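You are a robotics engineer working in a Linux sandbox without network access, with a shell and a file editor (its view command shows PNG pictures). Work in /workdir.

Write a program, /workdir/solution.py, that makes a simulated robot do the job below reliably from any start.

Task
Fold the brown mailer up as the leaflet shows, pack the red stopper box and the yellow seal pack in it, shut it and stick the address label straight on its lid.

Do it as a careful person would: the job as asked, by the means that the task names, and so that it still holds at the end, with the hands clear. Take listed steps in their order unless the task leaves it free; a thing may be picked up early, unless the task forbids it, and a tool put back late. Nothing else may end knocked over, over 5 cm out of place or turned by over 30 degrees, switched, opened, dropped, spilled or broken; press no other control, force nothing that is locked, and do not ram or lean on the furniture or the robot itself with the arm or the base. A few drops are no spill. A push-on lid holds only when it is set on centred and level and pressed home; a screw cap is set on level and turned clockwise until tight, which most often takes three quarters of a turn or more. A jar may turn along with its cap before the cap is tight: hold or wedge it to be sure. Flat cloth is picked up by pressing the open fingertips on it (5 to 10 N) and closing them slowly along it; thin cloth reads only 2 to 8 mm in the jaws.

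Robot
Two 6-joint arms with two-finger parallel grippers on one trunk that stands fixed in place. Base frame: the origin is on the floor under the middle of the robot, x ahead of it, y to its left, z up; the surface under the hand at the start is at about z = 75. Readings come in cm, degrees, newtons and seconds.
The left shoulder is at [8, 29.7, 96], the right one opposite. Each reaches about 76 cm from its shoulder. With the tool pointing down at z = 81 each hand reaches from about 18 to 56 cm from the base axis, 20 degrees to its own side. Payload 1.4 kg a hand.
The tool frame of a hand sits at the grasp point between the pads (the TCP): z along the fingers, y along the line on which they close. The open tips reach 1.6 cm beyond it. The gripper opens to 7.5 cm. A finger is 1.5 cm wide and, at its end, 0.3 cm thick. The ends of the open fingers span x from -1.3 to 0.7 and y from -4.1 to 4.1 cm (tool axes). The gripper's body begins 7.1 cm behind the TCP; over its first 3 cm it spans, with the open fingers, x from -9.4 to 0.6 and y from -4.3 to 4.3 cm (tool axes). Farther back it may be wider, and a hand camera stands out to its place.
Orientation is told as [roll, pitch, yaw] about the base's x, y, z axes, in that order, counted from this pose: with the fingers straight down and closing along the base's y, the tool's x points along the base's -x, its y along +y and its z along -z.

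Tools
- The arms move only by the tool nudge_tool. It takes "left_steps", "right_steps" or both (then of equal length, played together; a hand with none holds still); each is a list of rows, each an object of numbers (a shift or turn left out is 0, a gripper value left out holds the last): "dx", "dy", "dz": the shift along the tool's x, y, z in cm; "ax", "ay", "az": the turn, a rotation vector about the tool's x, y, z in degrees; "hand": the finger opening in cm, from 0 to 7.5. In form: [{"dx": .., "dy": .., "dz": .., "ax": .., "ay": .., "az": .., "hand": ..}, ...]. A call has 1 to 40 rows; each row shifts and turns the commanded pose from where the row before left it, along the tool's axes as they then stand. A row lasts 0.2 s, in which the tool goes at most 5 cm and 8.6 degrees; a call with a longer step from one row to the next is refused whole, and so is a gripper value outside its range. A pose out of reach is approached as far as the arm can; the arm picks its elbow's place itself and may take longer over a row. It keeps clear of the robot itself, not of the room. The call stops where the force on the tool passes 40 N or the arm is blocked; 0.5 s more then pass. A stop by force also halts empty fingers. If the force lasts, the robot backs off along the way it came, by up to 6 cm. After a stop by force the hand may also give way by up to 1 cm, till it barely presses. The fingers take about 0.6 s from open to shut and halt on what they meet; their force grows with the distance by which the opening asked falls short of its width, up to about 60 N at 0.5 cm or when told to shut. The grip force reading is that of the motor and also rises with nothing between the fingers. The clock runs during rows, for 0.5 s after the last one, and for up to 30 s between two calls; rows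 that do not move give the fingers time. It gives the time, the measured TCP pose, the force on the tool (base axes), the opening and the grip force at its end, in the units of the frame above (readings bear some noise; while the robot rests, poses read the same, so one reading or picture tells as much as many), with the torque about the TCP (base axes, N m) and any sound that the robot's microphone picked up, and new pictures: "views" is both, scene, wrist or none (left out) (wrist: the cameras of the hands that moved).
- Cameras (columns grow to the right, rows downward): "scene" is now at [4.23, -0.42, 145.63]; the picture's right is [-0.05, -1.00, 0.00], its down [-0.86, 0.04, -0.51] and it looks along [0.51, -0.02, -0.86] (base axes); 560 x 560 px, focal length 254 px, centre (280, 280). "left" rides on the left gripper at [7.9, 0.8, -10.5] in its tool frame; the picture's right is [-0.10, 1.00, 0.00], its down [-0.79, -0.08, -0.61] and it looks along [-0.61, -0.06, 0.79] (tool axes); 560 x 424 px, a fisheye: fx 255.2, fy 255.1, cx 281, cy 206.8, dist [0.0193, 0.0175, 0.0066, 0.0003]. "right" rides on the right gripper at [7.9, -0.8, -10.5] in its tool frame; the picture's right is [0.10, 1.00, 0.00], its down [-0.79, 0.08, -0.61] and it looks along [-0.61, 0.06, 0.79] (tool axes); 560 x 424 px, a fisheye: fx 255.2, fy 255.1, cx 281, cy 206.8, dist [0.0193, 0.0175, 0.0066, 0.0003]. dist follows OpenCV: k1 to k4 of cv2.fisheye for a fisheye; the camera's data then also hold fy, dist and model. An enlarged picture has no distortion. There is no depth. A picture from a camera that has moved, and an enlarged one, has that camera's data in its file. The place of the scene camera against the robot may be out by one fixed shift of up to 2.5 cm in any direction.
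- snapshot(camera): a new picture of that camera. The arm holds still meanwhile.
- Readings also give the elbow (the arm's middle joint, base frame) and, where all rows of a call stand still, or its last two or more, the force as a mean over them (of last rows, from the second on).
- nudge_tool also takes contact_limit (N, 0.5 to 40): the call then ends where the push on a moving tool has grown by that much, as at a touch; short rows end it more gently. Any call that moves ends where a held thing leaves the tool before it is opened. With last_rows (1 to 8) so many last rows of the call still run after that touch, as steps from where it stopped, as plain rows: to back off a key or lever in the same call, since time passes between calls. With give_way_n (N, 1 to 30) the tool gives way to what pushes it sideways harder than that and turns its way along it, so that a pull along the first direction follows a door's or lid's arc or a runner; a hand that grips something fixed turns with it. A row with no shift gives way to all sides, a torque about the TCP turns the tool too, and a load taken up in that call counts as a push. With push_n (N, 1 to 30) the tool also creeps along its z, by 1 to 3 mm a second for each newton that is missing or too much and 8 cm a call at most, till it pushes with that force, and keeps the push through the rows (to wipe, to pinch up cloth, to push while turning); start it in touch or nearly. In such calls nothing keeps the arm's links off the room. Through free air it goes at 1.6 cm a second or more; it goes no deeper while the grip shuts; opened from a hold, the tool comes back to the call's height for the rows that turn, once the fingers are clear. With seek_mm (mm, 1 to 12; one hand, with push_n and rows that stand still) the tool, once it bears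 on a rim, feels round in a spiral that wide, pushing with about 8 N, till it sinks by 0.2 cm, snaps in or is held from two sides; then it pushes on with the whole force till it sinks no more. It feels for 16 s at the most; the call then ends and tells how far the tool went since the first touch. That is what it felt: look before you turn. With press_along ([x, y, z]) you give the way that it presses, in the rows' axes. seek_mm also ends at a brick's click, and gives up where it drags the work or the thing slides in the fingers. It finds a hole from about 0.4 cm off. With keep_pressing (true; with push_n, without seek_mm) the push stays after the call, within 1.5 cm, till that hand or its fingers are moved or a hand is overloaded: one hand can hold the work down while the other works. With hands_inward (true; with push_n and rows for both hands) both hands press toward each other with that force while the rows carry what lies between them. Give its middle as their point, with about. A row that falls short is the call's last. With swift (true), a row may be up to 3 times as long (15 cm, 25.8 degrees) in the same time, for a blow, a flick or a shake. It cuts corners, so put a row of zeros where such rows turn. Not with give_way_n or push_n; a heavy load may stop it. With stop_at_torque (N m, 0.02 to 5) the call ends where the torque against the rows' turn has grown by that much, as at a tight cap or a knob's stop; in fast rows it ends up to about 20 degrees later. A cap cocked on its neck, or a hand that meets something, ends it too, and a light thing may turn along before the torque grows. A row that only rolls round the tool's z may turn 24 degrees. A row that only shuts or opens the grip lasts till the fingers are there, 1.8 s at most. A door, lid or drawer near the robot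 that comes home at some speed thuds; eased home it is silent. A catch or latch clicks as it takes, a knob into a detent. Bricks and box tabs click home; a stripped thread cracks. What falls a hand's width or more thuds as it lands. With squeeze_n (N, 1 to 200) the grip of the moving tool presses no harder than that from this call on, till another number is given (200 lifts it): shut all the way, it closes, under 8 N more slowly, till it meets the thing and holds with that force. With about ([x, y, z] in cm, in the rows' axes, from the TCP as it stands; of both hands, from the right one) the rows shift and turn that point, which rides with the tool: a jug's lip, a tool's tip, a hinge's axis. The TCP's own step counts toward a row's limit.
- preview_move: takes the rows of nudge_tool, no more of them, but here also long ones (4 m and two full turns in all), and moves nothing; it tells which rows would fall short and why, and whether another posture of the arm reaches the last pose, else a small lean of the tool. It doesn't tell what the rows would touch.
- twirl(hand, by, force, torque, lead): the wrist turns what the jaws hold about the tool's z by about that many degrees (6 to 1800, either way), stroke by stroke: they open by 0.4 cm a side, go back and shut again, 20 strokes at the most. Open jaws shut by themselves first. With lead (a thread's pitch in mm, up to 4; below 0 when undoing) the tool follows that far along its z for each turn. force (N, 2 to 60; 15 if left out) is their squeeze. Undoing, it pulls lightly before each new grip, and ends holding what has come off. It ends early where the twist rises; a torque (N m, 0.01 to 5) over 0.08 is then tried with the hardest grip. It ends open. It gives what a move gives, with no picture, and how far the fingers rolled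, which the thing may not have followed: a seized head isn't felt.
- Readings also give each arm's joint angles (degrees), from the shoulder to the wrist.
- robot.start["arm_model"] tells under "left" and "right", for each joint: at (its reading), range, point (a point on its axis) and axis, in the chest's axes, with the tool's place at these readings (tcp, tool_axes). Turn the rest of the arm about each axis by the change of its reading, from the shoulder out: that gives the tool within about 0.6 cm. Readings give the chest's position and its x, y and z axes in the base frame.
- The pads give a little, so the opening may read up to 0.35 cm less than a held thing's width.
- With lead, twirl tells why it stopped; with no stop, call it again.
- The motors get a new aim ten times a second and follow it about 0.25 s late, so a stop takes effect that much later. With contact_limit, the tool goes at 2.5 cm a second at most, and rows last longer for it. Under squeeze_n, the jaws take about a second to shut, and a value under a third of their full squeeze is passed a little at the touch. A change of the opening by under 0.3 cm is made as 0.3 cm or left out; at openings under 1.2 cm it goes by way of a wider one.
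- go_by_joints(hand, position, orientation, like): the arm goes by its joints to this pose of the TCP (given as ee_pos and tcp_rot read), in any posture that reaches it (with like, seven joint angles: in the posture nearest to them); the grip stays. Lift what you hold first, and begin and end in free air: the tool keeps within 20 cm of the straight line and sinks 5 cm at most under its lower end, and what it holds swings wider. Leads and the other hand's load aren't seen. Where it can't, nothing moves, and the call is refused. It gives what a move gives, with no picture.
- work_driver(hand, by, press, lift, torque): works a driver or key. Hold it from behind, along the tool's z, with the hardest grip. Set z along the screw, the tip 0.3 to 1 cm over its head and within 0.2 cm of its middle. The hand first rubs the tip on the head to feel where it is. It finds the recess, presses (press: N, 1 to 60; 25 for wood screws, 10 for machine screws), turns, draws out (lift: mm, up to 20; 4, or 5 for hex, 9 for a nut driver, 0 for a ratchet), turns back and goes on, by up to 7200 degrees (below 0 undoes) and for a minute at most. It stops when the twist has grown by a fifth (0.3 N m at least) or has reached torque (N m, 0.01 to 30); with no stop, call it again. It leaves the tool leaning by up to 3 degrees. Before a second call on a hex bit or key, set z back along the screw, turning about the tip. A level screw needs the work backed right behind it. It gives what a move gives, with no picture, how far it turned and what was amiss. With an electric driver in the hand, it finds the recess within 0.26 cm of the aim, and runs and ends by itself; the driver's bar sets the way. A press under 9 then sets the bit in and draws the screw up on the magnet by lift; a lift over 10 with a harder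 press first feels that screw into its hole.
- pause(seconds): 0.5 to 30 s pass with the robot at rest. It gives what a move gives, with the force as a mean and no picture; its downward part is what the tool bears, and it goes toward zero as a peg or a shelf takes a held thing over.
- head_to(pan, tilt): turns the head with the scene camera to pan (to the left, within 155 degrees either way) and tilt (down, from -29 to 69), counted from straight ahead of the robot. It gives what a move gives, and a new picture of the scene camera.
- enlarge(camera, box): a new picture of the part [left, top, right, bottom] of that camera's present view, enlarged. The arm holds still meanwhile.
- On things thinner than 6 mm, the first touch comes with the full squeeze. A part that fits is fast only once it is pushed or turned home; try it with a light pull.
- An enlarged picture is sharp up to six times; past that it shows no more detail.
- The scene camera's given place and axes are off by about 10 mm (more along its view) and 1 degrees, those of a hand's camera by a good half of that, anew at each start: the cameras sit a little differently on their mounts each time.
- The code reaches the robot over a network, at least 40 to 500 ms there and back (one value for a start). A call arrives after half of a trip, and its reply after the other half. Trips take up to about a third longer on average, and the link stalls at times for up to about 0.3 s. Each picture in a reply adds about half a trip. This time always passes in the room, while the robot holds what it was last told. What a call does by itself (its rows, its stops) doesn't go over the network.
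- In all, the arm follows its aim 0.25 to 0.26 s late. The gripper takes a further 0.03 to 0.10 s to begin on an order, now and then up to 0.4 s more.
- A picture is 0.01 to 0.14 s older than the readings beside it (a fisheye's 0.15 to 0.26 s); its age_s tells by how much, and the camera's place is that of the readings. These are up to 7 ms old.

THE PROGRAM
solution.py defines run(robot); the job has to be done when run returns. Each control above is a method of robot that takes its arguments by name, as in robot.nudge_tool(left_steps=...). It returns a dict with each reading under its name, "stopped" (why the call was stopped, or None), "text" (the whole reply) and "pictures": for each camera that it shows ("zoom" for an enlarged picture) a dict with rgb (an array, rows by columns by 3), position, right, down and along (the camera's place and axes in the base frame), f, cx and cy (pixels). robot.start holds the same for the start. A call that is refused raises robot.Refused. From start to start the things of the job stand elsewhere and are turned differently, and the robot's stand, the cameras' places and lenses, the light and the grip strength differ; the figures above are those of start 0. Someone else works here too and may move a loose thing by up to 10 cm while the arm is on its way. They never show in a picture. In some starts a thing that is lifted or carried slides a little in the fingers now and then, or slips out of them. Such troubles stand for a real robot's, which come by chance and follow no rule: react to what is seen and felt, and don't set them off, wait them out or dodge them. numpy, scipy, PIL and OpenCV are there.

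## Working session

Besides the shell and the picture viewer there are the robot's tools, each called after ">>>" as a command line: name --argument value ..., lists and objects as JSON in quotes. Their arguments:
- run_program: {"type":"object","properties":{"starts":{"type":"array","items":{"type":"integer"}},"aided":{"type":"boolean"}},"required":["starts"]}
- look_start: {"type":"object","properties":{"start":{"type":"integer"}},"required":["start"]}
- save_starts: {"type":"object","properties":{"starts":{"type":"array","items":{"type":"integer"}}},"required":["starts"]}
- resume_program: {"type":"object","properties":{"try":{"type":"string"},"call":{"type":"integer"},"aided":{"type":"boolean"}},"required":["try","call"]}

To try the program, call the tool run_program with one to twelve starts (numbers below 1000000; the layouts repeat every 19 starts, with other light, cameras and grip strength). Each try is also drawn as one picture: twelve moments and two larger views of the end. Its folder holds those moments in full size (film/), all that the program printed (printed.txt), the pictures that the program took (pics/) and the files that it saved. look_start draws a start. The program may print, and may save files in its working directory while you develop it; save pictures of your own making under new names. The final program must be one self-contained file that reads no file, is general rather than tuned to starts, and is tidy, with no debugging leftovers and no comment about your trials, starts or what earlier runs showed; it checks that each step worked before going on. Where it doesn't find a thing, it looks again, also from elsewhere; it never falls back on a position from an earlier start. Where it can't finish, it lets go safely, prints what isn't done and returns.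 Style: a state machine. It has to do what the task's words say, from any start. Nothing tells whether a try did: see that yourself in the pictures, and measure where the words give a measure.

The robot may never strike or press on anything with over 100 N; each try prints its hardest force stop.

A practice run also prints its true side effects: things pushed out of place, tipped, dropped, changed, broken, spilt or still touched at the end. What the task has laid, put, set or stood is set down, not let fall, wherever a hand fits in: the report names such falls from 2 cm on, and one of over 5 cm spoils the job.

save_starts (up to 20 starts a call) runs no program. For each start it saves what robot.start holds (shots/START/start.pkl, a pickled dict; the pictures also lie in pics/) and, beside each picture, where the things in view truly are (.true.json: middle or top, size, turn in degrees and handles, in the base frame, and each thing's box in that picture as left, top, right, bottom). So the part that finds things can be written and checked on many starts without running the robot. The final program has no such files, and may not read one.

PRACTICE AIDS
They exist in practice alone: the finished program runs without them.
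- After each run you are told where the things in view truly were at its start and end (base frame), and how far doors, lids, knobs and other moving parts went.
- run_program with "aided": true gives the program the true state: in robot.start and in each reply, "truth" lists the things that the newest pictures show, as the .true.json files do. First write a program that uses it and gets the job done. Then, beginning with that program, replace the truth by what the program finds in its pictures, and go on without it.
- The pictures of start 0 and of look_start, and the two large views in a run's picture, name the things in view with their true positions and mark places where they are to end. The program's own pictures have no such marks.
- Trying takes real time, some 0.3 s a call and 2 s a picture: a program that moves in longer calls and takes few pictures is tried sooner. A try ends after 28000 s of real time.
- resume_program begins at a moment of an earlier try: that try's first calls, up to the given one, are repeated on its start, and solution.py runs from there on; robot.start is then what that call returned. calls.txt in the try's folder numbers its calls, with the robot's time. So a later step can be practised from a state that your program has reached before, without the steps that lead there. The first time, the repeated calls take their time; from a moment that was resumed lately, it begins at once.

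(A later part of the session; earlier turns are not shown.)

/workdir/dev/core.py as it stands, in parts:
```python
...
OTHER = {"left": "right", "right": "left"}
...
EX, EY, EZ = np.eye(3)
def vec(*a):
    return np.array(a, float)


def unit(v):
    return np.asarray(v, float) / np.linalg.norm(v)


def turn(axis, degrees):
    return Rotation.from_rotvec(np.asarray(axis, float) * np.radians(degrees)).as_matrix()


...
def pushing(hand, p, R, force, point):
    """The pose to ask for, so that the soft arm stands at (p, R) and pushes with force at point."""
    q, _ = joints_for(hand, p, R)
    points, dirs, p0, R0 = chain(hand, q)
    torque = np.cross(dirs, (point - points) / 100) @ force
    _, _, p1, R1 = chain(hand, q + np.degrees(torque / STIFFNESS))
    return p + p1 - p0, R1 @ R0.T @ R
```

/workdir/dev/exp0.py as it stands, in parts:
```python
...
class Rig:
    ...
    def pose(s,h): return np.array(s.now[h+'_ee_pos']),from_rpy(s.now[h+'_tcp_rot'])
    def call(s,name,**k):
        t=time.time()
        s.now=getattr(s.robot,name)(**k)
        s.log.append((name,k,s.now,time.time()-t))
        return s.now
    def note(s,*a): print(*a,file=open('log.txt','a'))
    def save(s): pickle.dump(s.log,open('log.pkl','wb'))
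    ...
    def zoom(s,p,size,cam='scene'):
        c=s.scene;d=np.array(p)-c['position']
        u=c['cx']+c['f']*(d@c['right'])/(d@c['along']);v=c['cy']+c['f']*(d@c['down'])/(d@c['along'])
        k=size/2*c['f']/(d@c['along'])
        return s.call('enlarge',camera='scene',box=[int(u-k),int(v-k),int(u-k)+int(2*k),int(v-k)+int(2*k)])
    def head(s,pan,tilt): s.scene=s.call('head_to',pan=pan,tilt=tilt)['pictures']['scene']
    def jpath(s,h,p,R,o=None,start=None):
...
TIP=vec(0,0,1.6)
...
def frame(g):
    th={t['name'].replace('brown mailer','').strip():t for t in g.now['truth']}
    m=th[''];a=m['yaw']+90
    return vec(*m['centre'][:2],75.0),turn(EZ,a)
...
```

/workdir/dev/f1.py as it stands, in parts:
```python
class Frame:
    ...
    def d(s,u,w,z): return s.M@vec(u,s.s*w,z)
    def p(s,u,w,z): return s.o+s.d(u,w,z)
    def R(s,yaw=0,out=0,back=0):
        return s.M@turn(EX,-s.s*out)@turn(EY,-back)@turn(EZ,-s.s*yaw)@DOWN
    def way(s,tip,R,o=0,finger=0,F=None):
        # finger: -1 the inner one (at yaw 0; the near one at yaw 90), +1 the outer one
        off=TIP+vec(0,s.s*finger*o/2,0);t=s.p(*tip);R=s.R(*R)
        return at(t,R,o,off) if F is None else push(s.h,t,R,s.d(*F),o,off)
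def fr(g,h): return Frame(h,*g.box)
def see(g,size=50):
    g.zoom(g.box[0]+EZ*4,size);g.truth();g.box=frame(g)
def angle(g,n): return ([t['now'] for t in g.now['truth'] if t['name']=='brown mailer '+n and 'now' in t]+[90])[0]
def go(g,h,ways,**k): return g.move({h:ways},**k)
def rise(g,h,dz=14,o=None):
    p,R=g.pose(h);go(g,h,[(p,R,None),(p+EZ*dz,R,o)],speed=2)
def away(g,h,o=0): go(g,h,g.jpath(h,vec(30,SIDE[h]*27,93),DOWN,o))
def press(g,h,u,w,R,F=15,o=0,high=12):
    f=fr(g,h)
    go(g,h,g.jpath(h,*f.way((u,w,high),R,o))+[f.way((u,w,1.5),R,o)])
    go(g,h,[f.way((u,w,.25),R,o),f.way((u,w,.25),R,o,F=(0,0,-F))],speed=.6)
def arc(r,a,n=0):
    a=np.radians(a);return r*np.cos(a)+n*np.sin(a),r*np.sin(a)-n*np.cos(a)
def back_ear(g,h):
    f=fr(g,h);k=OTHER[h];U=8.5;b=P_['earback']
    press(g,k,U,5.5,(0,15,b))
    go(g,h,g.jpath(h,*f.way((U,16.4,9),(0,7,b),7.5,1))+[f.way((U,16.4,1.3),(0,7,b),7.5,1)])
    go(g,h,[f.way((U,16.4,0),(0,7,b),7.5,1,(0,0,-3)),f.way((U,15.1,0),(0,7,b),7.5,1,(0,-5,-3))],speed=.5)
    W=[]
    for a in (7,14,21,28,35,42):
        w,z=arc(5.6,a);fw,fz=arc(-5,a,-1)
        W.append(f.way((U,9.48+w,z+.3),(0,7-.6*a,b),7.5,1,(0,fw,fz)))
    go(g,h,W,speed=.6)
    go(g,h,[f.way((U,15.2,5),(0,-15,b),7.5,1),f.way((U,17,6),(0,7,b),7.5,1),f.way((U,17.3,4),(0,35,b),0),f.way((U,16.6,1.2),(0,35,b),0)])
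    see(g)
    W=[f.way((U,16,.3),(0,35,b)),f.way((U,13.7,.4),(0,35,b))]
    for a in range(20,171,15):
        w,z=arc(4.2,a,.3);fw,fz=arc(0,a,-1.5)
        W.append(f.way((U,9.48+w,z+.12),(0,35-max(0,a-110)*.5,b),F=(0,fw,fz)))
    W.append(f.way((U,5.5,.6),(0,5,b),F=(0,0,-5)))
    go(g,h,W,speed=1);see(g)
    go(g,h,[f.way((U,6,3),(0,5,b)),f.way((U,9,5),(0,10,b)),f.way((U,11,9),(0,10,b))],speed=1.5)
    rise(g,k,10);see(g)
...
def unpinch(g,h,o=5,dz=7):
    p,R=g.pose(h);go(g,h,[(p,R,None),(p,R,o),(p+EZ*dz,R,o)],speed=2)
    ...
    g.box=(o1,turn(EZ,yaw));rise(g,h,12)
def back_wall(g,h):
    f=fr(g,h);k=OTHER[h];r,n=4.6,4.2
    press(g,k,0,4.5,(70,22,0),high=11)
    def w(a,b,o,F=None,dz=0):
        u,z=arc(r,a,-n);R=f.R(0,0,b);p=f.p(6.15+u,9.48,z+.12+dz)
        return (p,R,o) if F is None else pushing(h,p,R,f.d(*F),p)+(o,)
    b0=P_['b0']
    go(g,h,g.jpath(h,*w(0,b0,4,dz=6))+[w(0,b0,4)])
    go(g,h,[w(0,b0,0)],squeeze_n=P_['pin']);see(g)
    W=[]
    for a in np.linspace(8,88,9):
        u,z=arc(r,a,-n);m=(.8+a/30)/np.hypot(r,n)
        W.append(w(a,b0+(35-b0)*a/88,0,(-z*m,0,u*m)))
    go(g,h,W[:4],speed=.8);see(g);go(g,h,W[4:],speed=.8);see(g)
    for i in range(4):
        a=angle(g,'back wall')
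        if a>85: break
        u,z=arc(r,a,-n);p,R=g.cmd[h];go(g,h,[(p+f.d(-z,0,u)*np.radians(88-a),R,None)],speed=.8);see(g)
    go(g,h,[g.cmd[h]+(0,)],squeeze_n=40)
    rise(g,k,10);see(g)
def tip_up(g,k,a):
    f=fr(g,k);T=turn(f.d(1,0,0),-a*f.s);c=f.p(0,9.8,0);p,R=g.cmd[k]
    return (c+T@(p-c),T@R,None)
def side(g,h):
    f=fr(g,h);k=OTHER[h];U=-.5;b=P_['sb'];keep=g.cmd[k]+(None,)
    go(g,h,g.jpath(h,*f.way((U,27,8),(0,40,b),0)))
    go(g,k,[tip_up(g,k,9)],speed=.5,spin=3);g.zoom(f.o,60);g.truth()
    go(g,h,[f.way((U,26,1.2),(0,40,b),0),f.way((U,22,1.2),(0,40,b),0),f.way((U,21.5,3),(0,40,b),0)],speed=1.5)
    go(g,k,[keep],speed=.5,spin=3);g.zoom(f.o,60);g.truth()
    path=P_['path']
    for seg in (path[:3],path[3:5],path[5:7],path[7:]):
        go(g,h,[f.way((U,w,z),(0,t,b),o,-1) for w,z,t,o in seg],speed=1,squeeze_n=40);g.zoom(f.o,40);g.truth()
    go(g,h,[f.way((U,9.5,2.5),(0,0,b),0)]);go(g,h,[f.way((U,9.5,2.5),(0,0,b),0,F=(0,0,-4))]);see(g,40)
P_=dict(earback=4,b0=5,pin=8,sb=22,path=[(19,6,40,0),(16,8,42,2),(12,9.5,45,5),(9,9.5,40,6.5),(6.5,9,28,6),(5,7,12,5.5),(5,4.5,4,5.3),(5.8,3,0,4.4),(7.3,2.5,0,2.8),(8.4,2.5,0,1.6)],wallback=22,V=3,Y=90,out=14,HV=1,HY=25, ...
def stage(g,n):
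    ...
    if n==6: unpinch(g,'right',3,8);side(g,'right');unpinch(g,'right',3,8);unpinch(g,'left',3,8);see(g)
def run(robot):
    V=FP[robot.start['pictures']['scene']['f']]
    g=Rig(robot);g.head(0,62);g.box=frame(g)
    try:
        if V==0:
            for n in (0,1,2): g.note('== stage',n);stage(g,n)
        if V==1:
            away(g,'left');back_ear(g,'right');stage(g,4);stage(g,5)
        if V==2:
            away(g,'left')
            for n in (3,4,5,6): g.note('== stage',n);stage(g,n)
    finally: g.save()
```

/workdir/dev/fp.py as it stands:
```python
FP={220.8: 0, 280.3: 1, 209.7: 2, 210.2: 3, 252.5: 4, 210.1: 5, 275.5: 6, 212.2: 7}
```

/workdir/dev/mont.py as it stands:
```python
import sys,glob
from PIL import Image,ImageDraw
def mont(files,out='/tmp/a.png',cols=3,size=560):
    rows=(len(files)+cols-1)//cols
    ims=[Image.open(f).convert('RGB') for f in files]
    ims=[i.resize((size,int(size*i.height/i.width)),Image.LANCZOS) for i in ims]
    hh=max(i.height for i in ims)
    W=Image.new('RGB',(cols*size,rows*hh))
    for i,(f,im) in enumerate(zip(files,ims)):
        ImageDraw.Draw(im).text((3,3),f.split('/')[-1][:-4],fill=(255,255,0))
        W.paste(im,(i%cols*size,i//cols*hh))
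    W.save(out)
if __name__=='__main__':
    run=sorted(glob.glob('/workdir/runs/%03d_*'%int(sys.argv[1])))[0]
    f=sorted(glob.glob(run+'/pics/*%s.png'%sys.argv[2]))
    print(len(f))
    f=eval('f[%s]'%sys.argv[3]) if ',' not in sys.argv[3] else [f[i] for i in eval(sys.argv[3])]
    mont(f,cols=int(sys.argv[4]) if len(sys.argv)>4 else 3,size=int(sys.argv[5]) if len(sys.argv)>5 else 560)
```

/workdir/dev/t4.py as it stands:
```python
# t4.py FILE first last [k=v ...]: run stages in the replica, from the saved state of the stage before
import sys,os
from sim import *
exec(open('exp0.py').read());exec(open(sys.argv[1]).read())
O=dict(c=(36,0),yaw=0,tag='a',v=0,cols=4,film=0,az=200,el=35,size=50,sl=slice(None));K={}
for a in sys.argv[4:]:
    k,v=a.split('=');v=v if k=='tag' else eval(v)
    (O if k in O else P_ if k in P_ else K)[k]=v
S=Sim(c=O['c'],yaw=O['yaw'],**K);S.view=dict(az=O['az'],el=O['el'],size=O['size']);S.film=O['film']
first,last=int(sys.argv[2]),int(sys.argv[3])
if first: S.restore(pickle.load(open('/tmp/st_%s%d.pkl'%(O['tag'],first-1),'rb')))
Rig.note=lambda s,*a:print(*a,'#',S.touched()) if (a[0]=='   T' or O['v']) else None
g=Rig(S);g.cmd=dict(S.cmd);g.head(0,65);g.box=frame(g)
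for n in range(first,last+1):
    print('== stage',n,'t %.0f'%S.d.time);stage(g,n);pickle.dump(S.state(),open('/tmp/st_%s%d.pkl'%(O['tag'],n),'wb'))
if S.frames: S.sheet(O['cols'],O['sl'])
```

```bash
cd /workdir/dev; sed -i "s/        s.now=getattr(s.robot,name)(\*\*k)/        r=getattr(s.robot,name)(**k);s.now={**{a:b for a,b in s.now.items() if a.startswith(('left_','right_'))},**r}/" exp0.py; cd ../runs; head -14 018_start9/log.txt | cut -c1-150; echo; sed -n '/== stage 4/,$p' 018_start47/log.txt | cut -c1-170; cd ../dev; python - <<'E'
from mont import mont
import glob
f=sorted(glob.glob('/workdir/runs/018_start47/pics/*zoom.png'));print(len(f))
mont(f[7:10]+f[-9:],cols=4,size=450)
E
```

```text
== stage 0
2 left t 3.5 at [29.93 27.01 92.99] err [-0.07  0.01 -0.01] [-0.1  0.2 -0.1] F [0.9, 0.4, 0.8] o 0.0 room 24
3 right t 5.9 at [ 3.561e+01 -4.000e-02  7.814e+01] err [0.1  0.09 0.09] [0.2 0.  0. ] F [0.2, 0.3, 1.8] o 7.5 room 54
4 right t 8.2 at [35.53 -0.14 77.  ] err [1.43 1.39 2.24] [ 3.2 -3.1  0. ] F [-2.6, -0.4, 8.6] o 7.48 room 57
5 right t 11.0 at [38.6   1.5  77.08] err [-5.04 -1.51  2.07] [-3.3 10.9  4. ] F [-5.8, -3.1, 11.6] o 7.48 room 35
6 right t 12.6 at [43.48  3.81 76.97] err [-4.13 -0.45  2.45] [-1.3  8.4  3.3] F [-9.3, -4.3, 8.7] o 7.5 room 15
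7 right t 14.6 at [43.26  3.54 76.95] err [1.26 3.3  3.59] [ 6.8 -3.8  0.5] F [-4.2, 0.6, 9.5] o 7.48 room 25
8 right t 17.0 at [43.01  3.28 89.03] err [-0.25 -0.26  0.08] [0.1 0.4 0. ] F [-1.0, -1.1, 0.0] o 7.5 room 0
9 right t 21.4 at [ 30.02 -27.04  93.01] err [ 0.02 -0.04  0.01] [-0.4 -0.2  0.2] F [2.9, 1.5, 0.3] o 0.0 room 24
   T 10 M [37.2, 0.7, 75.1] -86.0 0
== stage 1
11 left t 25.3 at [41.84  2.59 78.18] err [0.26 0.03 0.18] [-0.2 -0.4  0.4] F [-4.3, 1.2, 0.9] o 0.0 room 52
12 left t 28.6 at [41.71  2.61 76.85] err [ 2.44 -3.03  4.65] [-7.8 -4.1  0.5] F [0.7, -1.1, 17.0] o 0.0 room 53
13 right t 32.6 at [24.33 -3.71 78.35] err [-0.12 -0.06  0.25] [ 0.1  0.1 -0.1] F [1.2, 0.7, 0.8] o 3.5 room 45

== stage 4
28 left t 63.5 at [35.46  5.01 78.47] err [0.   0.03 0.49] [-0.1 -0.4  0.6] F [0.1, 0.3, 0.5] o 0.0 room 65
29 left t 66.6 at [35.39  5.1  76.99] err [ 2.78 -2.97  3.54] [-6.9 -5.5  0. ] F [1.2, -0.3, 17.5] o 0.0 room 65
30 right t 68.2 at [47.67 -8.58 79.65] err [0.23 0.03 0.33] [ 0.5 -0.3 -0.3] F [3.1, 2.0, 1.0] o 4.0 room 31
31 right t 71.2 at [47.56 -8.78 79.31] err [ 0.12 -0.17 -0.01] [ 0.2  0.  -0.1] F [4.1, 2.3, 0.0] o 0.22 room 31
   T 32 M [35.9, -0.1, 75.1] -85.0 0; right back ear 89; left back ear 84
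33 right t 73.7 at [44.68 -9.75 80.37] err [ 2.17 -0.53 -0.54] [-0.2 -4.  -2.2] F [8.4, 0.7, -4.7] o 0.28 room 57
   T 34 M [35.1, -0.4, 75.2] -89.0 0; right back ear 90; left back ear 84; back wall 15
35 right t 76.6 at [ 40.7  -10.72  80.72] err [ 4.51 -0.23  2.57] [ 0.9 -9.5 -5. ] F [6.2, -3.7, 4.4] o 0.39 room 49
   T 36 M [34.0, -0.7, 75.1] -95.0 0; right back ear 90; left back ear 84; back wall 34; left front ear 1
37 right t 79.1 at [ 34.89 -10.91  80.81] err [0. 0. 0.] [0. 0. 0.] F [5.7, -1.3, 0.4] o 0.34 room 40
   T 38 M [33.6, -0.6, 75.1] -97.0 0; right back ear 84; left back ear 84; back wall 75; left front ear 1
39 right t 80.2 at [ 34.88 -10.92  80.8 ] err [0. 0. 0.] [0. 0. 0.] F [6.2, -1.2, 0.3] o 0.34 room 40
   T 40 M [33.6, -0.5, 75.1] -97.0 0; right back ear 84; left back ear 84; back wall 75; left front ear 1
41 right t 81.2 at [ 34.87 -10.92  80.8 ] err [0. 0. 0.] [0. 0. 0.] F [6.6, -1.6, 1.5] o 0.34 room 40
   T 42 M [33.6, -0.5, 75.1] -97.0 0; right back ear 84; left back ear 84; back wall 75; left front ear 1
43 right t 82.3 at [ 34.87 -10.92  80.8 ] err [0. 0. 0.] [0. 0. 0.] F [6.3, -1.6, 0.6] o 0.34 room 40
   T 44 M [33.6, -0.5, 75.1] -97.0 0; right back ear 84; left back ear 84; back wall 75; left front ear 1
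45 right t 83.4 at [ 34.8  -10.94  80.79] err [-0.07 -0.02 -0.01] [ 0.5  0.  -0.9] F [7.6, -1.8, -2.0] o 0.28 room 39
46 left t 85.6 at [34.43  4.8  86.78] err [-0.1   0.09 -0.2 ] [0.  0.6 0.1] F [0.8, -1.7, -0.9] o 0.0 room 47
   T 47 M [33.4, -0.4, 75.1] -97.0 0; right back ear 83; left back ear 84; lid -2; back wall 75
== stage 5
48 left t 88.5 at [35.52 27.52 83.93] err [-0.2   0.04 -0.21] [ 0.3  0.2 -0.2] F [1.7, 0.5, -0.7] o 0.0 room 44
49 right t 89.7 at [ 33.78 -10.98  80.73] err [-0.98  0.83  0.07] [-1.5  2.1  2.6] F [2.9, -0.6, 3.5] o 0.22 room 33
   T 50 M [32.5, 0.3, 75.7] -98.0 3; right back ear 78; right outer wall 4; back wall 74; right front ear 3; lid -2
51 left t 92.6 at [36.13 24.58 78.22] err [ 1.08  2.56 -0.92] [ 6.3 -2.2  2.3] F [1.5, 7.4, -0.8] o 0.0 room 38
52 right t 93.8 at [ 33.86 -10.79  80.94] err [-1.01  0.13  0.14] [-0.2  1.9 -0.8] F [0.4, -5.1, 5.1] o 0.31 room 40
   T 53 M [32.7, -0.2, 75.2] -98.0 0; right back ear 83; left inner wall 6; left wall top 6; back wall 74; left outer wall 6; right front ear 1; lid -2
54 left t 96.8 at [34.61 14.76 83.89] err [0.5  0.32 0.11] [ 0.4 -1.   0.6] F [2.5, 2.0, 0.5] o 4.98 room 34
   T 55 M [32.6, -0.2, 75.2] -98.0 0; right back ear 83; left inner wall 27; left wall top 57; left outer wall 45; left back ear 84; back wall 74
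56 left t 98.9 at [33.91  9.39 84.21] err [ 0.4  -0.12  0.31] [-0.7 -1.1 -0. ] F [-0.2, 0.8, 1.3] o 5.99 room 39
   T 57 M [32.6, -0.2, 75.2] -98.0 0; left wall top 64; right back ear 83; left inner wall 23; left outer wall 79; left back ear 86; back wall 74
58 left t 100.9 at [33.74  6.21 82.75] err [ 0.49 -1.21  1.95] [-3.7 -1.4 -0.9] F [-2.4, 1.7, 10.4] o 5.18 room 52
   T 59 M [32.7, -0.3, 75.2] -97.0 0; left wall top 28; left inner wall 81; right back ear 83; left outer wall 96; left back ear 112; back wall 75
60 left t 102.6 at [33.97  6.85 82.48] err [ 0.54 -2.02  3.5 ] [-4.8 -1.9 -0.3] F [-7.7, 1.4, 19.3] o 4.06 room 52
   T 61 M [32.7, -0.3, 75.1] -98.0 0; left wall top 6; left inner wall 115; right back ear 84; left outer wall 92; left back ear 96; back wall 74; left front ear 1
62 left t 103.7 at [34.27  7.59 82.16] err [ 0.8  -1.57  3.18] [-4.1 -2.5  0.8] F [-6.2, 3.3, 19.1] o 3.02 room 51
63 left t 104.5 at [34.23  7.65 82.1 ] err [ 1.77 -2.21  3.97] [-5.7 -4.6  1.4] F [-6.5, 3.1, 24.0] o 2.88 room 51
   T 64 M [32.7, -0.2, 75.2] -98.0 0; left wall top 23; left inner wall 114; right back ear 83; left outer wall 90; left back ear 89; back wall 74; left front ear 1
== stage 6
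22
```

View /tmp/a.png

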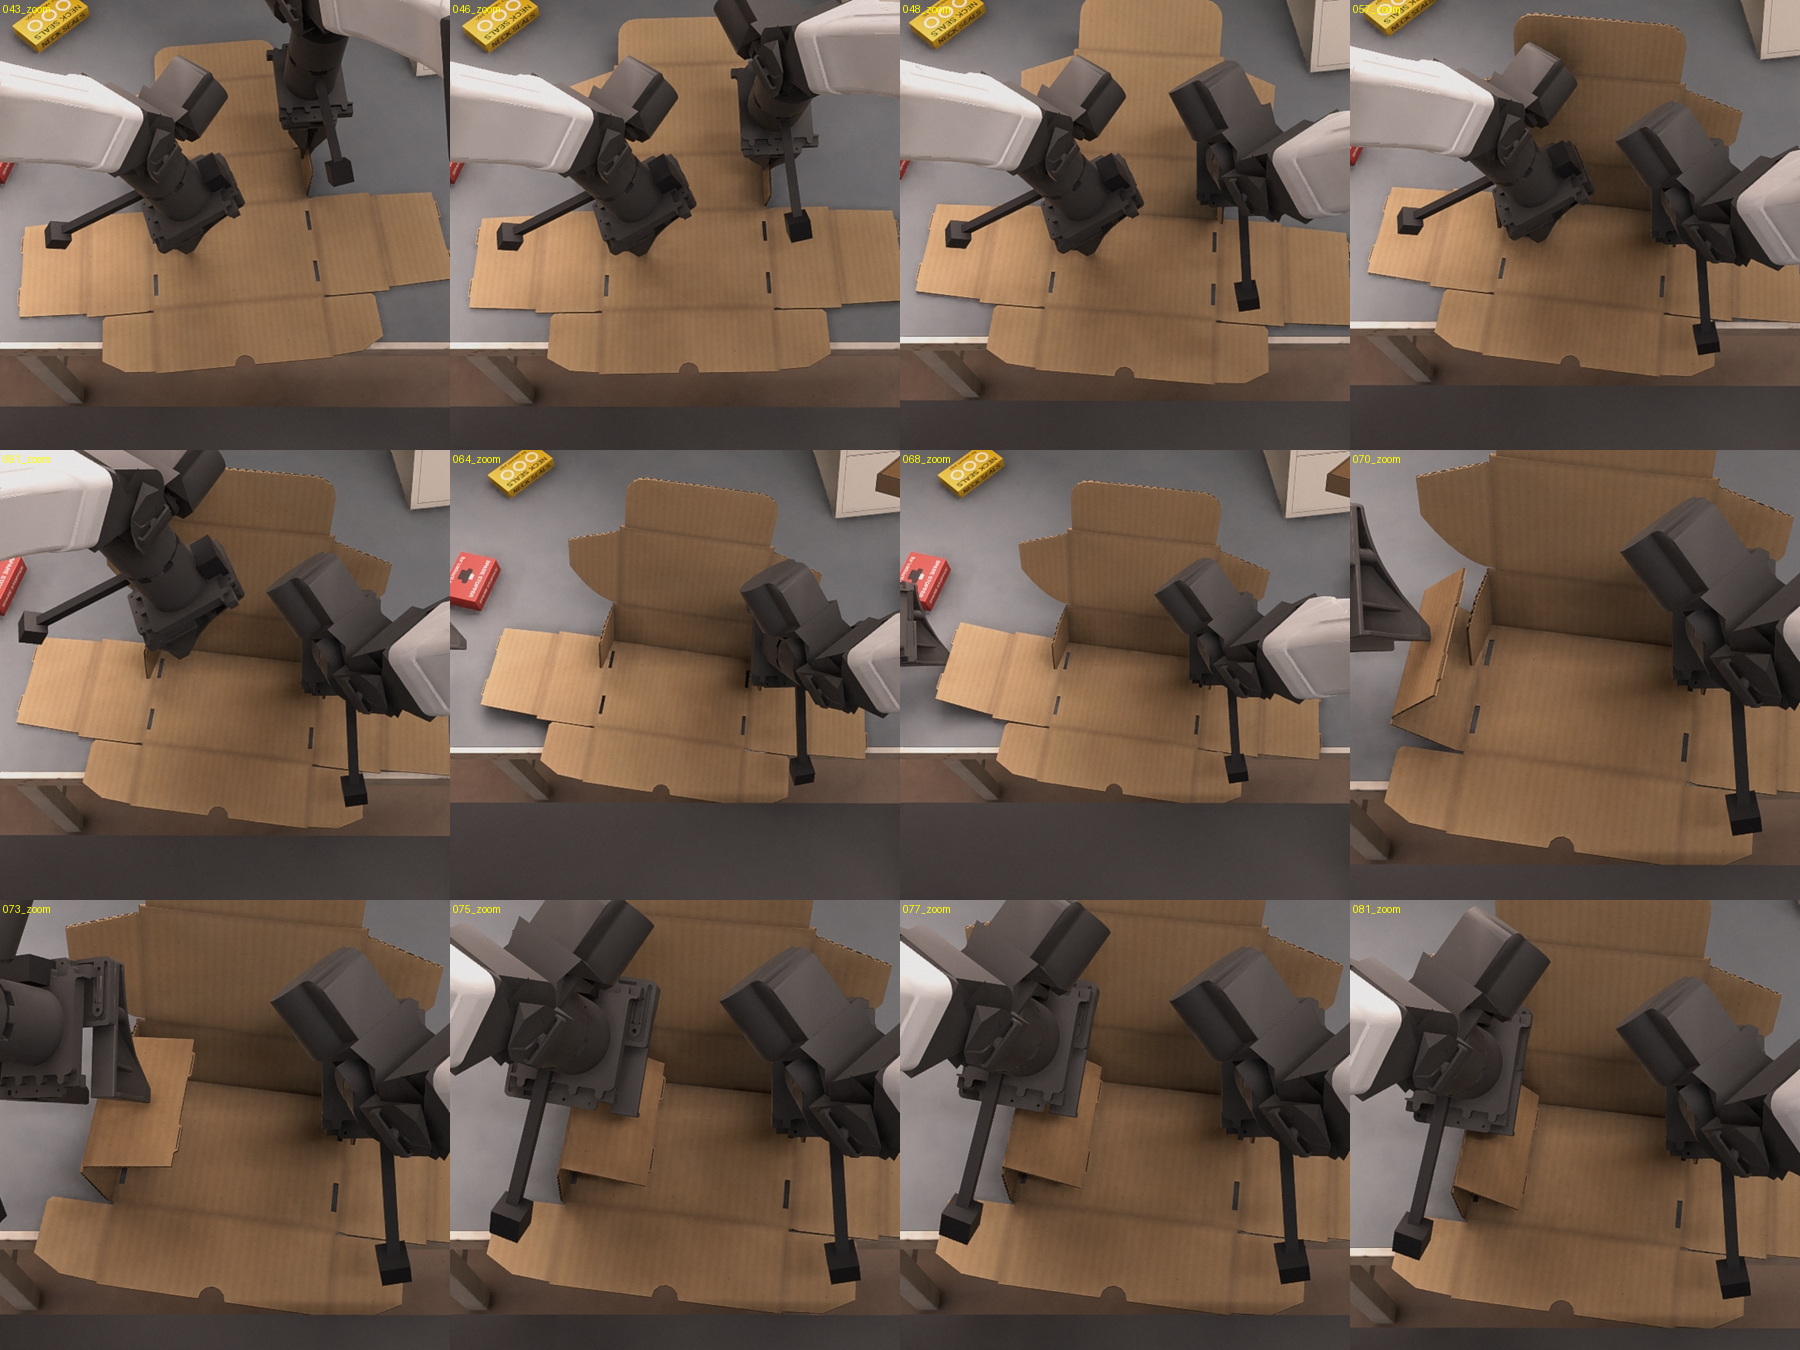

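```bash
cd /workdir/dev
sed -i "s/kk=.015/kk=.02/" sim.py
python - <<'E'
s=open('/workdir/dev/f1.py').read()
a=s.index('def back_wall');b=s.index('def tip_up')
s=s[:a]+'''def grip_ear(g,h,a,b):
    f=fr(g,h);u,z=arc(4.2,a,-4.0);R=f.R(0,0,b);p=f.p(6.15+u,9.48,z+.12)
    go(g,h,g.jpath(h,p+EZ*6,R,4)+[(p,R,4)]);go(g,h,[(p,R,0)],squeeze_n=200)
    return g.pose(h)+(a,)
def turn_ear(g,h,grip,angles,F=6):
    f=fr(g,h);p,R,a0=grip;c=f.p(6.15,9.48,.12);W=[]
    for a in angles:
        T=turn(g.box[1]@-EY,a-a0);M=.66*(min(a,14)+.42*max(0,a-14))
        W.append(pushing(h,c+T@(p-c),T@R,-F*EZ,c+f.d(-M/F,0,0))+(None,))
    go(g,h,W,speed=.8,spin=4)
def back_wall(g,h):
    k=OTHER[h];b=P_['b0']
    away(g,h);G=grip_ear(g,k,0,b);turn_ear(g,k,G,[0,15,30,44]);see(g)
    G=grip_ear(g,h,angle(g,'back wall'),b);turn_ear(g,h,G,[G[2]]);unpinch(g,k,3,0)
    f=fr(g,k);p,R=g.cmd[k];go(g,k,[(p-R[:,2]*7,R,3),(p-R[:,2]*7+f.d(-3,10,3),f.R(0,10,20),3)]);see(g)
    aim=88;turn_ear(g,h,G,np.linspace(G[2],aim,5));box=g.box;see(g)
    for i in range(3):
        a=angle(g,'back wall')
        if abs(a-89)<2: break
        aim+=89-a;now=g.box;g.box=box;turn_ear(g,h,G,[aim]);see(g)
'''+s[b:]
s=s.replace("tip_up(g,k,9)","tip_up(g,k,12)").replace("b0=5","b0=-2")
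s=s.replace("f.way((U,5.5,.6),(0,5,b),F=(0,0,-5))","f.way((U,5.5,.4),(0,5,b),F=(0,0,-8))")
a=s.index('def run(robot)')
s=s[:a]+'''def dragtest(g,h,R,o,F,d):
    g.note('-- drag',R,o,F,d);press(g,h,0,0,R,F=F,o=o,high=4);p0,R0=g.pose(h);d=vec(*d,0)
    go(g,h,[pushing(h,p0+d*k,R0,-F*EZ+unit(d)*F*.6,p0+d*k+R0@TIP)+(None,) for k in (0,1)],speed=.8);see(g)
    rise(g,h,3)
def run(robot):
    V=FP[robot.start['pictures']['scene']['f']]
    g=Rig(robot);g.head(0,62);g.box=frame(g)
    try:
        if V==0:
            away(g,'left')
            dragtest(g,'right',(0,0,0),7.5,12,(0,4));dragtest(g,'right',(0,0,0),7.5,12,(-4,0))
            dragtest(g,'right',(0,0,14),7.5,20,(0,-4));dragtest(g,'right',(0,0,0),0,12,(4,0))
            dragtest(g,'right',(0,0,25),7.5,12,(-4,0));dragtest(g,'right',(0,0,-10),7.5,12,(0,4))
            dragtest(g,'right',(0,25,10),0,12,(0,-4));dragtest(g,'right',(0,0,0),7.5,4,(4,0))
        if V==1:
            away(g,'left')
            for n in (3,4,5,6): g.note('== stage',n);stage(g,n)
    finally: g.save()
'''
open('/workdir/dev/f1.py','w').write(s)
E
cat core.py exp0.py fp.py f1.py > ../solution.py; python t4.py f1.py 3 6 tag=b cols=6 'sl=slice(7,None)' | sed 's/left /L/g; s/right /R/g; s/front /f/g; s/back /b/g; s/ wall//g' | tail -22 | cut -c1-300
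```

```text
   T 26 M [36.0, 0.0, 75.1] -90 0; fwall 90; Lfear 90; Lbear 96; Rfear 90; Rbear 96 # 
== stage 4 t 55
   T 31 M [35.9, -0.0, 75.4] -91 3; fwall 90; bwall 39; lid -2; Lfear 90; Lbear 90; Rfear 90; Rbear 96; Router -1 # Lfingera|left_back_ear 14, Lfingerb|left_back_ear 13, front_wall|Lcam 9
   T 37 M [35.8, -0.3, 75.1] -90 0; fwall 90; bwall 42; lid -2; Lfear 90; Lbear 96; Rfear 90; Rbear 91 # front_wall|Lcam 14, Lfingera|left_back_ear 15, Lfingerb|left_back_ear 17, Rfingera|right_back_ear 25, Rfingerb|right_back_ear 24
   T 39 M [35.3, -0.4, 75.1] -91 0; fwall 90; bwall 90; Lfear 90; Lbear 96; Rfear 90; Rbear 91 # Rfingera|right_back_ear 36, Rfingerb|right_back_ear 29
== stage 5 t 76
   T 42 M [35.0, -0.4, 77.0] -90 11; fwall 90; bwall 91; Lfear 90; Lbear 96; Louter -1; Rfear 90; Rbear 90; Router 11 # Rfingera|right_back_ear 17, Rfingerb|right_back_ear 21
   T 45 M [34.9, -0.2, 75.3] -90 1; fwall 90; bwall 90; Lfear 90; Lbear 96; Louter 14; Lwall top 11; Linner 10; Rfear 90; Rbear 91; Router 1 # Rfingera|right_back_ear 10, Rfingerb|right_back_ear 9, Lfingerb|left_inner_wall 2
   T 47 M [35.0, -0.4, 75.1] -91 0; fwall 90; bwall 91; Lfear 90; Lbear 96; Louter 67; Lwall top 23; Linner 16; Rfear 90; Rbear 90 # Rfingera|right_back_ear 23, Rfingerb|right_back_ear 17, Lfingerb|left_inner_wall 1, Lfingera|left_inner_wall 3
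   T 49 M [35.0, -0.4, 75.1] -91 0; fwall 90; bwall 91; Lfear 90; Lbear 96; Louter 89; Lwall top 38; Linner 29; Rfear 90; Rbear 90 # Rfingera|right_back_ear 23, Rfingerb|right_back_ear 18, Lfingera|left_inner_wall 3
   T 51 M [35.0, -0.3, 75.1] -91 0; fwall 90; bwall 91; Lfear 90; Lbear 96; Louter 89; Lwall top 65; Linner 55; Rfear 90; Rbear 90 # Rfingera|right_back_ear 23, Rfingerb|right_back_ear 19, Lfingera|left_inner_wall 3, Lfingera|left_outer_wall 1
   T 53 M [35.0, -0.3, 75.1] -91 0; fwall 90; bwall 90; Lfear 90; Lbear 94; Louter 90; Lwall top 85; Linner 84; Rfear 90; Rbear 90 # Rfingera|right_back_ear 24, Rfingerb|right_back_ear 23, Lfingera|left_outer_wall 10, Lfingera|left_inner_wall 5, Lfingerb|left_outer_wall 6
   T 56 M [35.0, -0.4, 75.1] -91 0; fwall 90; bwall 91; Lfear 90; Lbear 91; Louter 90; Lwall top 88; Linner 92; Rfear 90; Rbear 90 # Rfingera|right_back_ear 9, Rfingerb|right_back_ear 10, Lfingera|left_outer_wall 10, Lfingera|left_inner_wall 9, CLICK|L1, Lfingerb|left_outer_wall 12, Lfingerb|left_in
== stage 6 t 92
   T 60 M [35.1, -0.4, 77.0] -91 11; fwall 90; bwall 82; Lfear 89; Lbear 90; Louter 89; Lwall top 84; Linner 96; Rfear 90; Rbear 96; Router -1 # Rfingera|right_back_ear 22, Rfingerb|right_back_ear 17, Lfingera|left_outer_wall 10, Lfingerb|left_outer_wall 12, Lfingera|left_inner_wall 10, Lfingerb|lef
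   T 63 M [35.1, -0.7, 75.2] -91 0; fwall 90; bwall 82; Lfear 89; Lbear 90; Louter 89; Lwall top 83; Linner 97; Rfear 90; Rbear 96; Router 18; Rwall top 9; Rinner 8 # Lfingera|left_outer_wall 11, Lfingerb|left_outer_wall 11, Lfingera|left_inner_wall 10, Lfingerb|left_inner_wall 11, Rfingerb|right_in
   T 65 M [35.1, -0.7, 75.1] -91 0; fwall 90; bwall 82; Lfear 89; Lbear 90; Louter 89; Lwall top 83; Linner 98; Rfear 90; Rbear 96; Router 72; Rwall top 17; Rinner 12 # Lfingera|left_outer_wall 11, Lfingerb|left_outer_wall 11, Lfingera|left_inner_wall 10, Lfingerb|left_inner_wall 11, Rfingerb|right_
   T 67 M [35.1, -0.7, 75.1] -91 0; fwall 90; bwall 82; Lfear 89; Lbear 90; Louter 89; Lwall top 82; Linner 98; Rfear 90; Rbear 96; Router 91; Rwall top 42; Rinner 27 # Lfingera|left_outer_wall 13, Lfingerb|left_outer_wall 15, Lfingera|left_inner_wall 10, Lfingerb|left_inner_wall 10, Rfingera|right_
   T 69 M [35.1, -0.7, 75.1] -91 0; fwall 90; bwall 82; Lfear 89; Lbear 90; Louter 89; Lwall top 82; Linner 98; Rfear 90; Rbear 96; Router 89; Rwall top 65; Rinner 56 # Lfingera|left_outer_wall 9, Lfingerb|left_outer_wall 13, Lfingera|left_inner_wall 10, Lfingerb|left_inner_wall 10, Rfingera|right_i
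   T 71 M [35.1, -0.7, 75.1] -91 0; fwall 90; bwall 82; Lfear 89; Lbear 90; Louter 89; Lwall top 82; Linner 98; Rfear 90; Rbear 94; Router 91; Rwall top 80; Rinner 89 # Lfingera|left_outer_wall 9, Lfingerb|left_outer_wall 13, Lfingera|left_inner_wall 10, Lfingerb|left_inner_wall 11, Rfingera|right_o
   T 74 M [35.1, -0.7, 75.1] -91 0; fwall 90; bwall 82; Lfear 89; Lbear 90; Louter 89; Lwall top 83; Linner 97; Rfear 90; Rbear 91; Router 91; Rwall top 81; Rinner 100 # Lfingera|left_outer_wall 10, Lfingerb|left_outer_wall 12, Lfingera|left_inner_wall 10, Lfingerb|left_inner_wall 10, Rfingera|right
   T 77 M [35.1, -0.7, 75.1] -91 0; fwall 90; bwall 82; Lfear 89; Lbear 90; Louter 89; Lwall top 85; Linner 94; Rfear 89; Rbear 90; Router 89; Rwall top 84; Rinner 95 # Lfingera|left_outer_wall 12, Lfingerb|left_outer_wall 14, Lfingera|left_inner_wall 10, Lfingerb|left_inner_wall 12, Rfingera|right_
```

>>> run_program --starts '[9,28]' --aided true

```text
start 9: the program ran to its end; ended at 81 s after 42 calls; force stops 1, the hardest at 40 N; side effects: none; picture: runs/019_start9/film.png
truly, at the start (base frame, cm): brown mailer middle [35.9, -0.1, 75.1], turned -85.0 degrees; red stopper box middle [49.5, 30.2, 76.4], turned 166.0 degrees; brown mailer inside top [36.3, 0.0, 75.3], turned -85.0 degrees; yellow seal pack middle [71.4, 25.8, 75.9], turned 138.0 degrees; address label middle [41.0, -39.5, 82.5], turned -91.0 degrees; brown mailer right front ear middle [27.5, -13.1, 75.1], turned to -0.0 degrees (shut 90.0, open 0.0); brown mailer right outer wall middle [37.1, -13.4, 75.1], turned to 0.0 degrees (shut 90.0, open 0.0); brown mailer front wall middle [26.2, -0.9, 75.1], turned to 0.0 degrees (shut 90.0, open 0.0); brown mailer right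 wall top middle [37.5, -17.3, 75.1], turned to 0.0 degrees (shut 90.0, open 0.0); brown mailer right inner wall middle [37.8, -21.1, 75.1], turned to 0.0 degrees (shut 90.0, open 0.0); brown mailer right back ear middle [46.5, -11.4, 75.1], turned to 0.0 degrees (shut 90.0, open 0.0); brown mailer back wall middle [45.5, 0.8, 75.1], turned to -0.0 degrees (shut 90.0, open 0.0); brown mailer left front ear middle [25.2, 11.3, 75.1], turned to -0.0 degrees (shut 90.0, open 0.0); brown mailer left outer wall middle [34.6, 13.3, 75.1], turned to 0.0 degrees (shut 90.0, open 0.0); brown mailer right lid wing middle [56.1, -9.6, 75.1], turned to 0.0 degrees (shut 90.0, open 0.0); brown mailer left back ear middle [44.3, 13.0, 75.1], turned to 0.0 degrees (shut 90.0, open 0.0)
truly, at the end (base frame, cm): brown mailer middle [32.6, -3.3, 75.2], turned -82.0 degrees; red stopper box middle [49.5, 30.2, 76.4], turned 166.0 degrees; brown mailer inside top [33.0, -3.3, 75.3], turned -82.0 degrees; yellow seal pack middle [71.4, 25.8, 75.9], turned 138.0 degrees; address label middle [41.0, -39.5, 82.5], turned -91.0 degrees; brown mailer right front ear middle [24.9, -16.8, 75.2], turned to 0.2 degrees (shut 90.0, open 0.0); brown mailer front wall middle [23.0, -4.7, 75.2], turned to 0.2 degrees (shut 90.0, open 0.0); brown mailer right outer wall middle [34.5, -16.6, 75.2], turned to 0.1 degrees (shut 90.0, open 0.0); brown mailer right wall top middle [35.0, -20.4, 75.2], turned to 0.1 degrees (shut 90.0, open 0.0); brown mailer right inner wall middle [35.6, -24.2, 75.2], turned to 0.2 degrees (shut 90.0, open 0.0); brown mailer left front ear middle [21.4, 7.5, 75.2], turned to 0.2 degrees (shut 90.0, open 0.0); brown mailer right back ear middle [43.8, -14.1, 75.2],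 turned to 0.1 degrees (shut 90.0, open 0.0); brown mailer left inner wall middle [29.7, 17.6, 75.2], turned to -0.1 degrees (shut 90.0, open 0.0); brown mailer back wall middle [42.2, -2.0, 75.2], turned to -0.1 degrees (shut 90.0, open 0.0); brown mailer left outer wall middle [30.7, 10.0, 75.2], turned to 0.1 degrees (shut 90.0, open 0.0); brown mailer left wall top middle [30.2, 13.8, 75.2], turned to -0.1 degrees (shut 90.0, open 0.0)
truly, parts that move: brown mailer right front ear turns from 90 (shut) to 0 (open) degrees: -0 at the start, -0 to 0.2 on the way, 0.2 at the end; brown mailer right outer wall turns from 90 (shut) to 0 (open) degrees: 0 at the start, 0 to 0.5 on the way, 0.1 at the end; brown mailer front wall turns from 90 (shut) to 0 (open) degrees: 0 at the start, 0 to 0.6 on the way, 0.2 at the end; brown mailer right wall top turns from 90 (shut) to 0 (open) degrees: 0 at the start, -0.1 to 0.3 on the way, 0.1 at the end; brown mailer right inner wall turns from 90 (shut) to 0 (open) degrees: 0 at the start, 0 to 0.3 on the way, 0.2 at the end; brown mailer right back ear turns from 90 (shut) to 0 (open) degrees: 0 at the start, 0 to 0.2 on the way, 0.1 at the end; brown mailer back wall turns from 90 (shut) to 0 (open) degrees: -0 at the start, -0.1 to -0 on the way, -0.1 at the end; brown mailer left front ear turns from 90 (shut) to 0 (open) degrees: -0 at the start, -0 to 0.2 on the way, 0.2 at the end
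STOPPED 15 stopped in row 17 (right hand): the force on the tool passed its limit at 40 N (the readings are from after the stop); the commanded pose is now the measured one []
STOPPED 25 None ["row 5 (row 5: the arm would meet the robot's body; short by 0.4 cm and 1.0 degrees)"]

start 28: the program ran to its end; ended at 129 s after 78 calls; force stops 1, the hardest at 43 N; side effects: sp mailer left inner is still touched; picture: runs/019_start28/film.png
truly, at the start (base frame, cm): brown mailer middle [35.9, -0.1, 75.1], turned -85.0 degrees; red stopper box middle [49.5, 30.2, 76.4], turned 166.0 degrees; brown mailer inside top [36.3, 0.0, 75.3], turned -85.0 degrees; yellow seal pack middle [71.4, 25.8, 75.9], turned 138.0 degrees; address label middle [41.0, -39.5, 82.5], turned -91.0 degrees; brown mailer right front ear middle [27.5, -13.1, 75.1], turned to -0.0 degrees (shut 90.0, open 0.0); brown mailer right outer wall middle [37.1, -13.4, 75.1], turned to 0.0 degrees (shut 90.0, open 0.0); brown mailer right wall top middle [37.5, -17.3, 75.1], turned to 0.0 degrees (shut 90.0, open 0.0); brown mailer right inner wall middle [37.8, -21.1, 75.1], turned to 0.0 degrees (shut 90.0, open 0.0); brown mailer front wall middle [26.2, -0.9, 75.1], turned to 0.0 degrees (shut 90.0, open 0.0); brown mailer right back ear middle [46.5, -11.4, 75.1], turned to 0.0 degrees (shut 90.0, open 0.0); brown mailer back wall middle [45.5, 0.8, 75.1], turned to -0.0 degrees (shut 90.0, open 0.0); brown mailer left front ear middle [25.2, 11.3, 75.1], turned to -0.0 degrees (shut 90.0, open 0.0); brown mailer right lid wing middle [56.1, -9.6, 75.1], turned to 0.0 degrees (shut 90.0, open 0.0); brown mailer left outer wall middle [34.6, 13.3, 75.1], turned to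 0.0 degrees (shut 90.0, open 0.0); brown mailer lid middle [55.0, 1.7, 75.1], turned to -0.0 degrees (shut 90.0, open 0.0)
truly, at the end (base frame, cm): brown mailer middle [35.0, 1.8, 75.2], turned -91.0 degrees; red stopper box middle [49.5, 30.2, 76.4], turned 166.0 degrees; brown mailer inside top [35.4, 1.8, 75.3], turned -91.0 degrees; yellow seal pack middle [71.4, 25.8, 75.9], turned 138.0 degrees; address label middle [41.0, -39.5, 82.5], turned -91.0 degrees; brown mailer left inner wall middle [35.1, 9.5, 84.0], turned to 2.1 degrees (shut 90.0, open 0.0); brown mailer left wall top middle [35.2, 12.9, 82.2], turned to 73.0 degrees (shut 90.0, open 0.0); brown mailer left outer wall middle [35.2, 12.4, 78.6], turned to 77.1 degrees (shut 90.0, open 0.0); brown mailer left back ear middle [42.6, 11.0, 79.4], turned to 93.5 degrees (shut 90.0, open 0.0); brown mailer right outer wall middle [34.8, -11.6, 75.2], turned to 0.0 degrees (shut 90.0, open 0.0); brown mailer right back ear middle [42.3, -7.8, 79.4], turned to 90.4 degrees (shut 90.0, open 0.0); brown mailer right wall top middle [34.7, -15.5, 75.2], turned to 0.1 degrees (shut 90.0, open 0.0); brown mailer right front ear middle [25.3, -10.3, 75.2], turned to 1.1 degrees (shut 90.0, open 0.0); brown mailer back wall middle [44.1, 1.7, 77.2], turned to 34.5 degrees (shut 90.0, open 0.0); brown mailer right inner wall middle [34.7, -19.3, 75.2], turned to -0.0 degrees (shut 90.0, open 0.0); brown mailer front wall middle [25.3, 2.0, 75.2], turned to 0.2 degrees (shut 90.0, open 0.0)
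truly, parts that move: brown mailer right front ear turns from 90 (shut) to 0 (open) degrees: -0 at the start, -0 to 9.4 on the way, 1.1 at the end; brown mailer right outer wall turns from 90 (shut) to 0 (open) degrees: 0 at the start, 0 to 10 on the way, 0 at the end; brown mailer right wall top turns from 90 (shut) to 0 (open) degrees: 0 at the start, -0.1 to 0.1 on the way, 0.1 at the end; brown mailer right inner wall turns from 90 (shut) to 0 (open) degrees: 0 at the start, -0.2 to 0 on the way, -0 at the end; brown mailer front wall turns from 90 (shut) to 0 (open) degrees: 0 at the start, 0 to 0.2 on the way, 0.2 at the end; brown mailer right back ear turns from 90 (shut) to 0 (open) degrees: 0 at the start, 0 to 172 on the way, 90.4 at the end; brown mailer back wall turns from 90 (shut) to 0 (open) degrees: -0 at the start, -0.2 to 88.1 on the way, 34.5 at the end; brown mailer left front ear turns from 90 (shut) to 0 (open) degrees: -0 at the start, -0 to 0.7 on the way, 0.7 at the end
STOPPED 60 stopped in row 4 (left hand): the force on the tool passed its limit at 43 N (the readings are from after the stop); the commanded pose is now the measured one []
```

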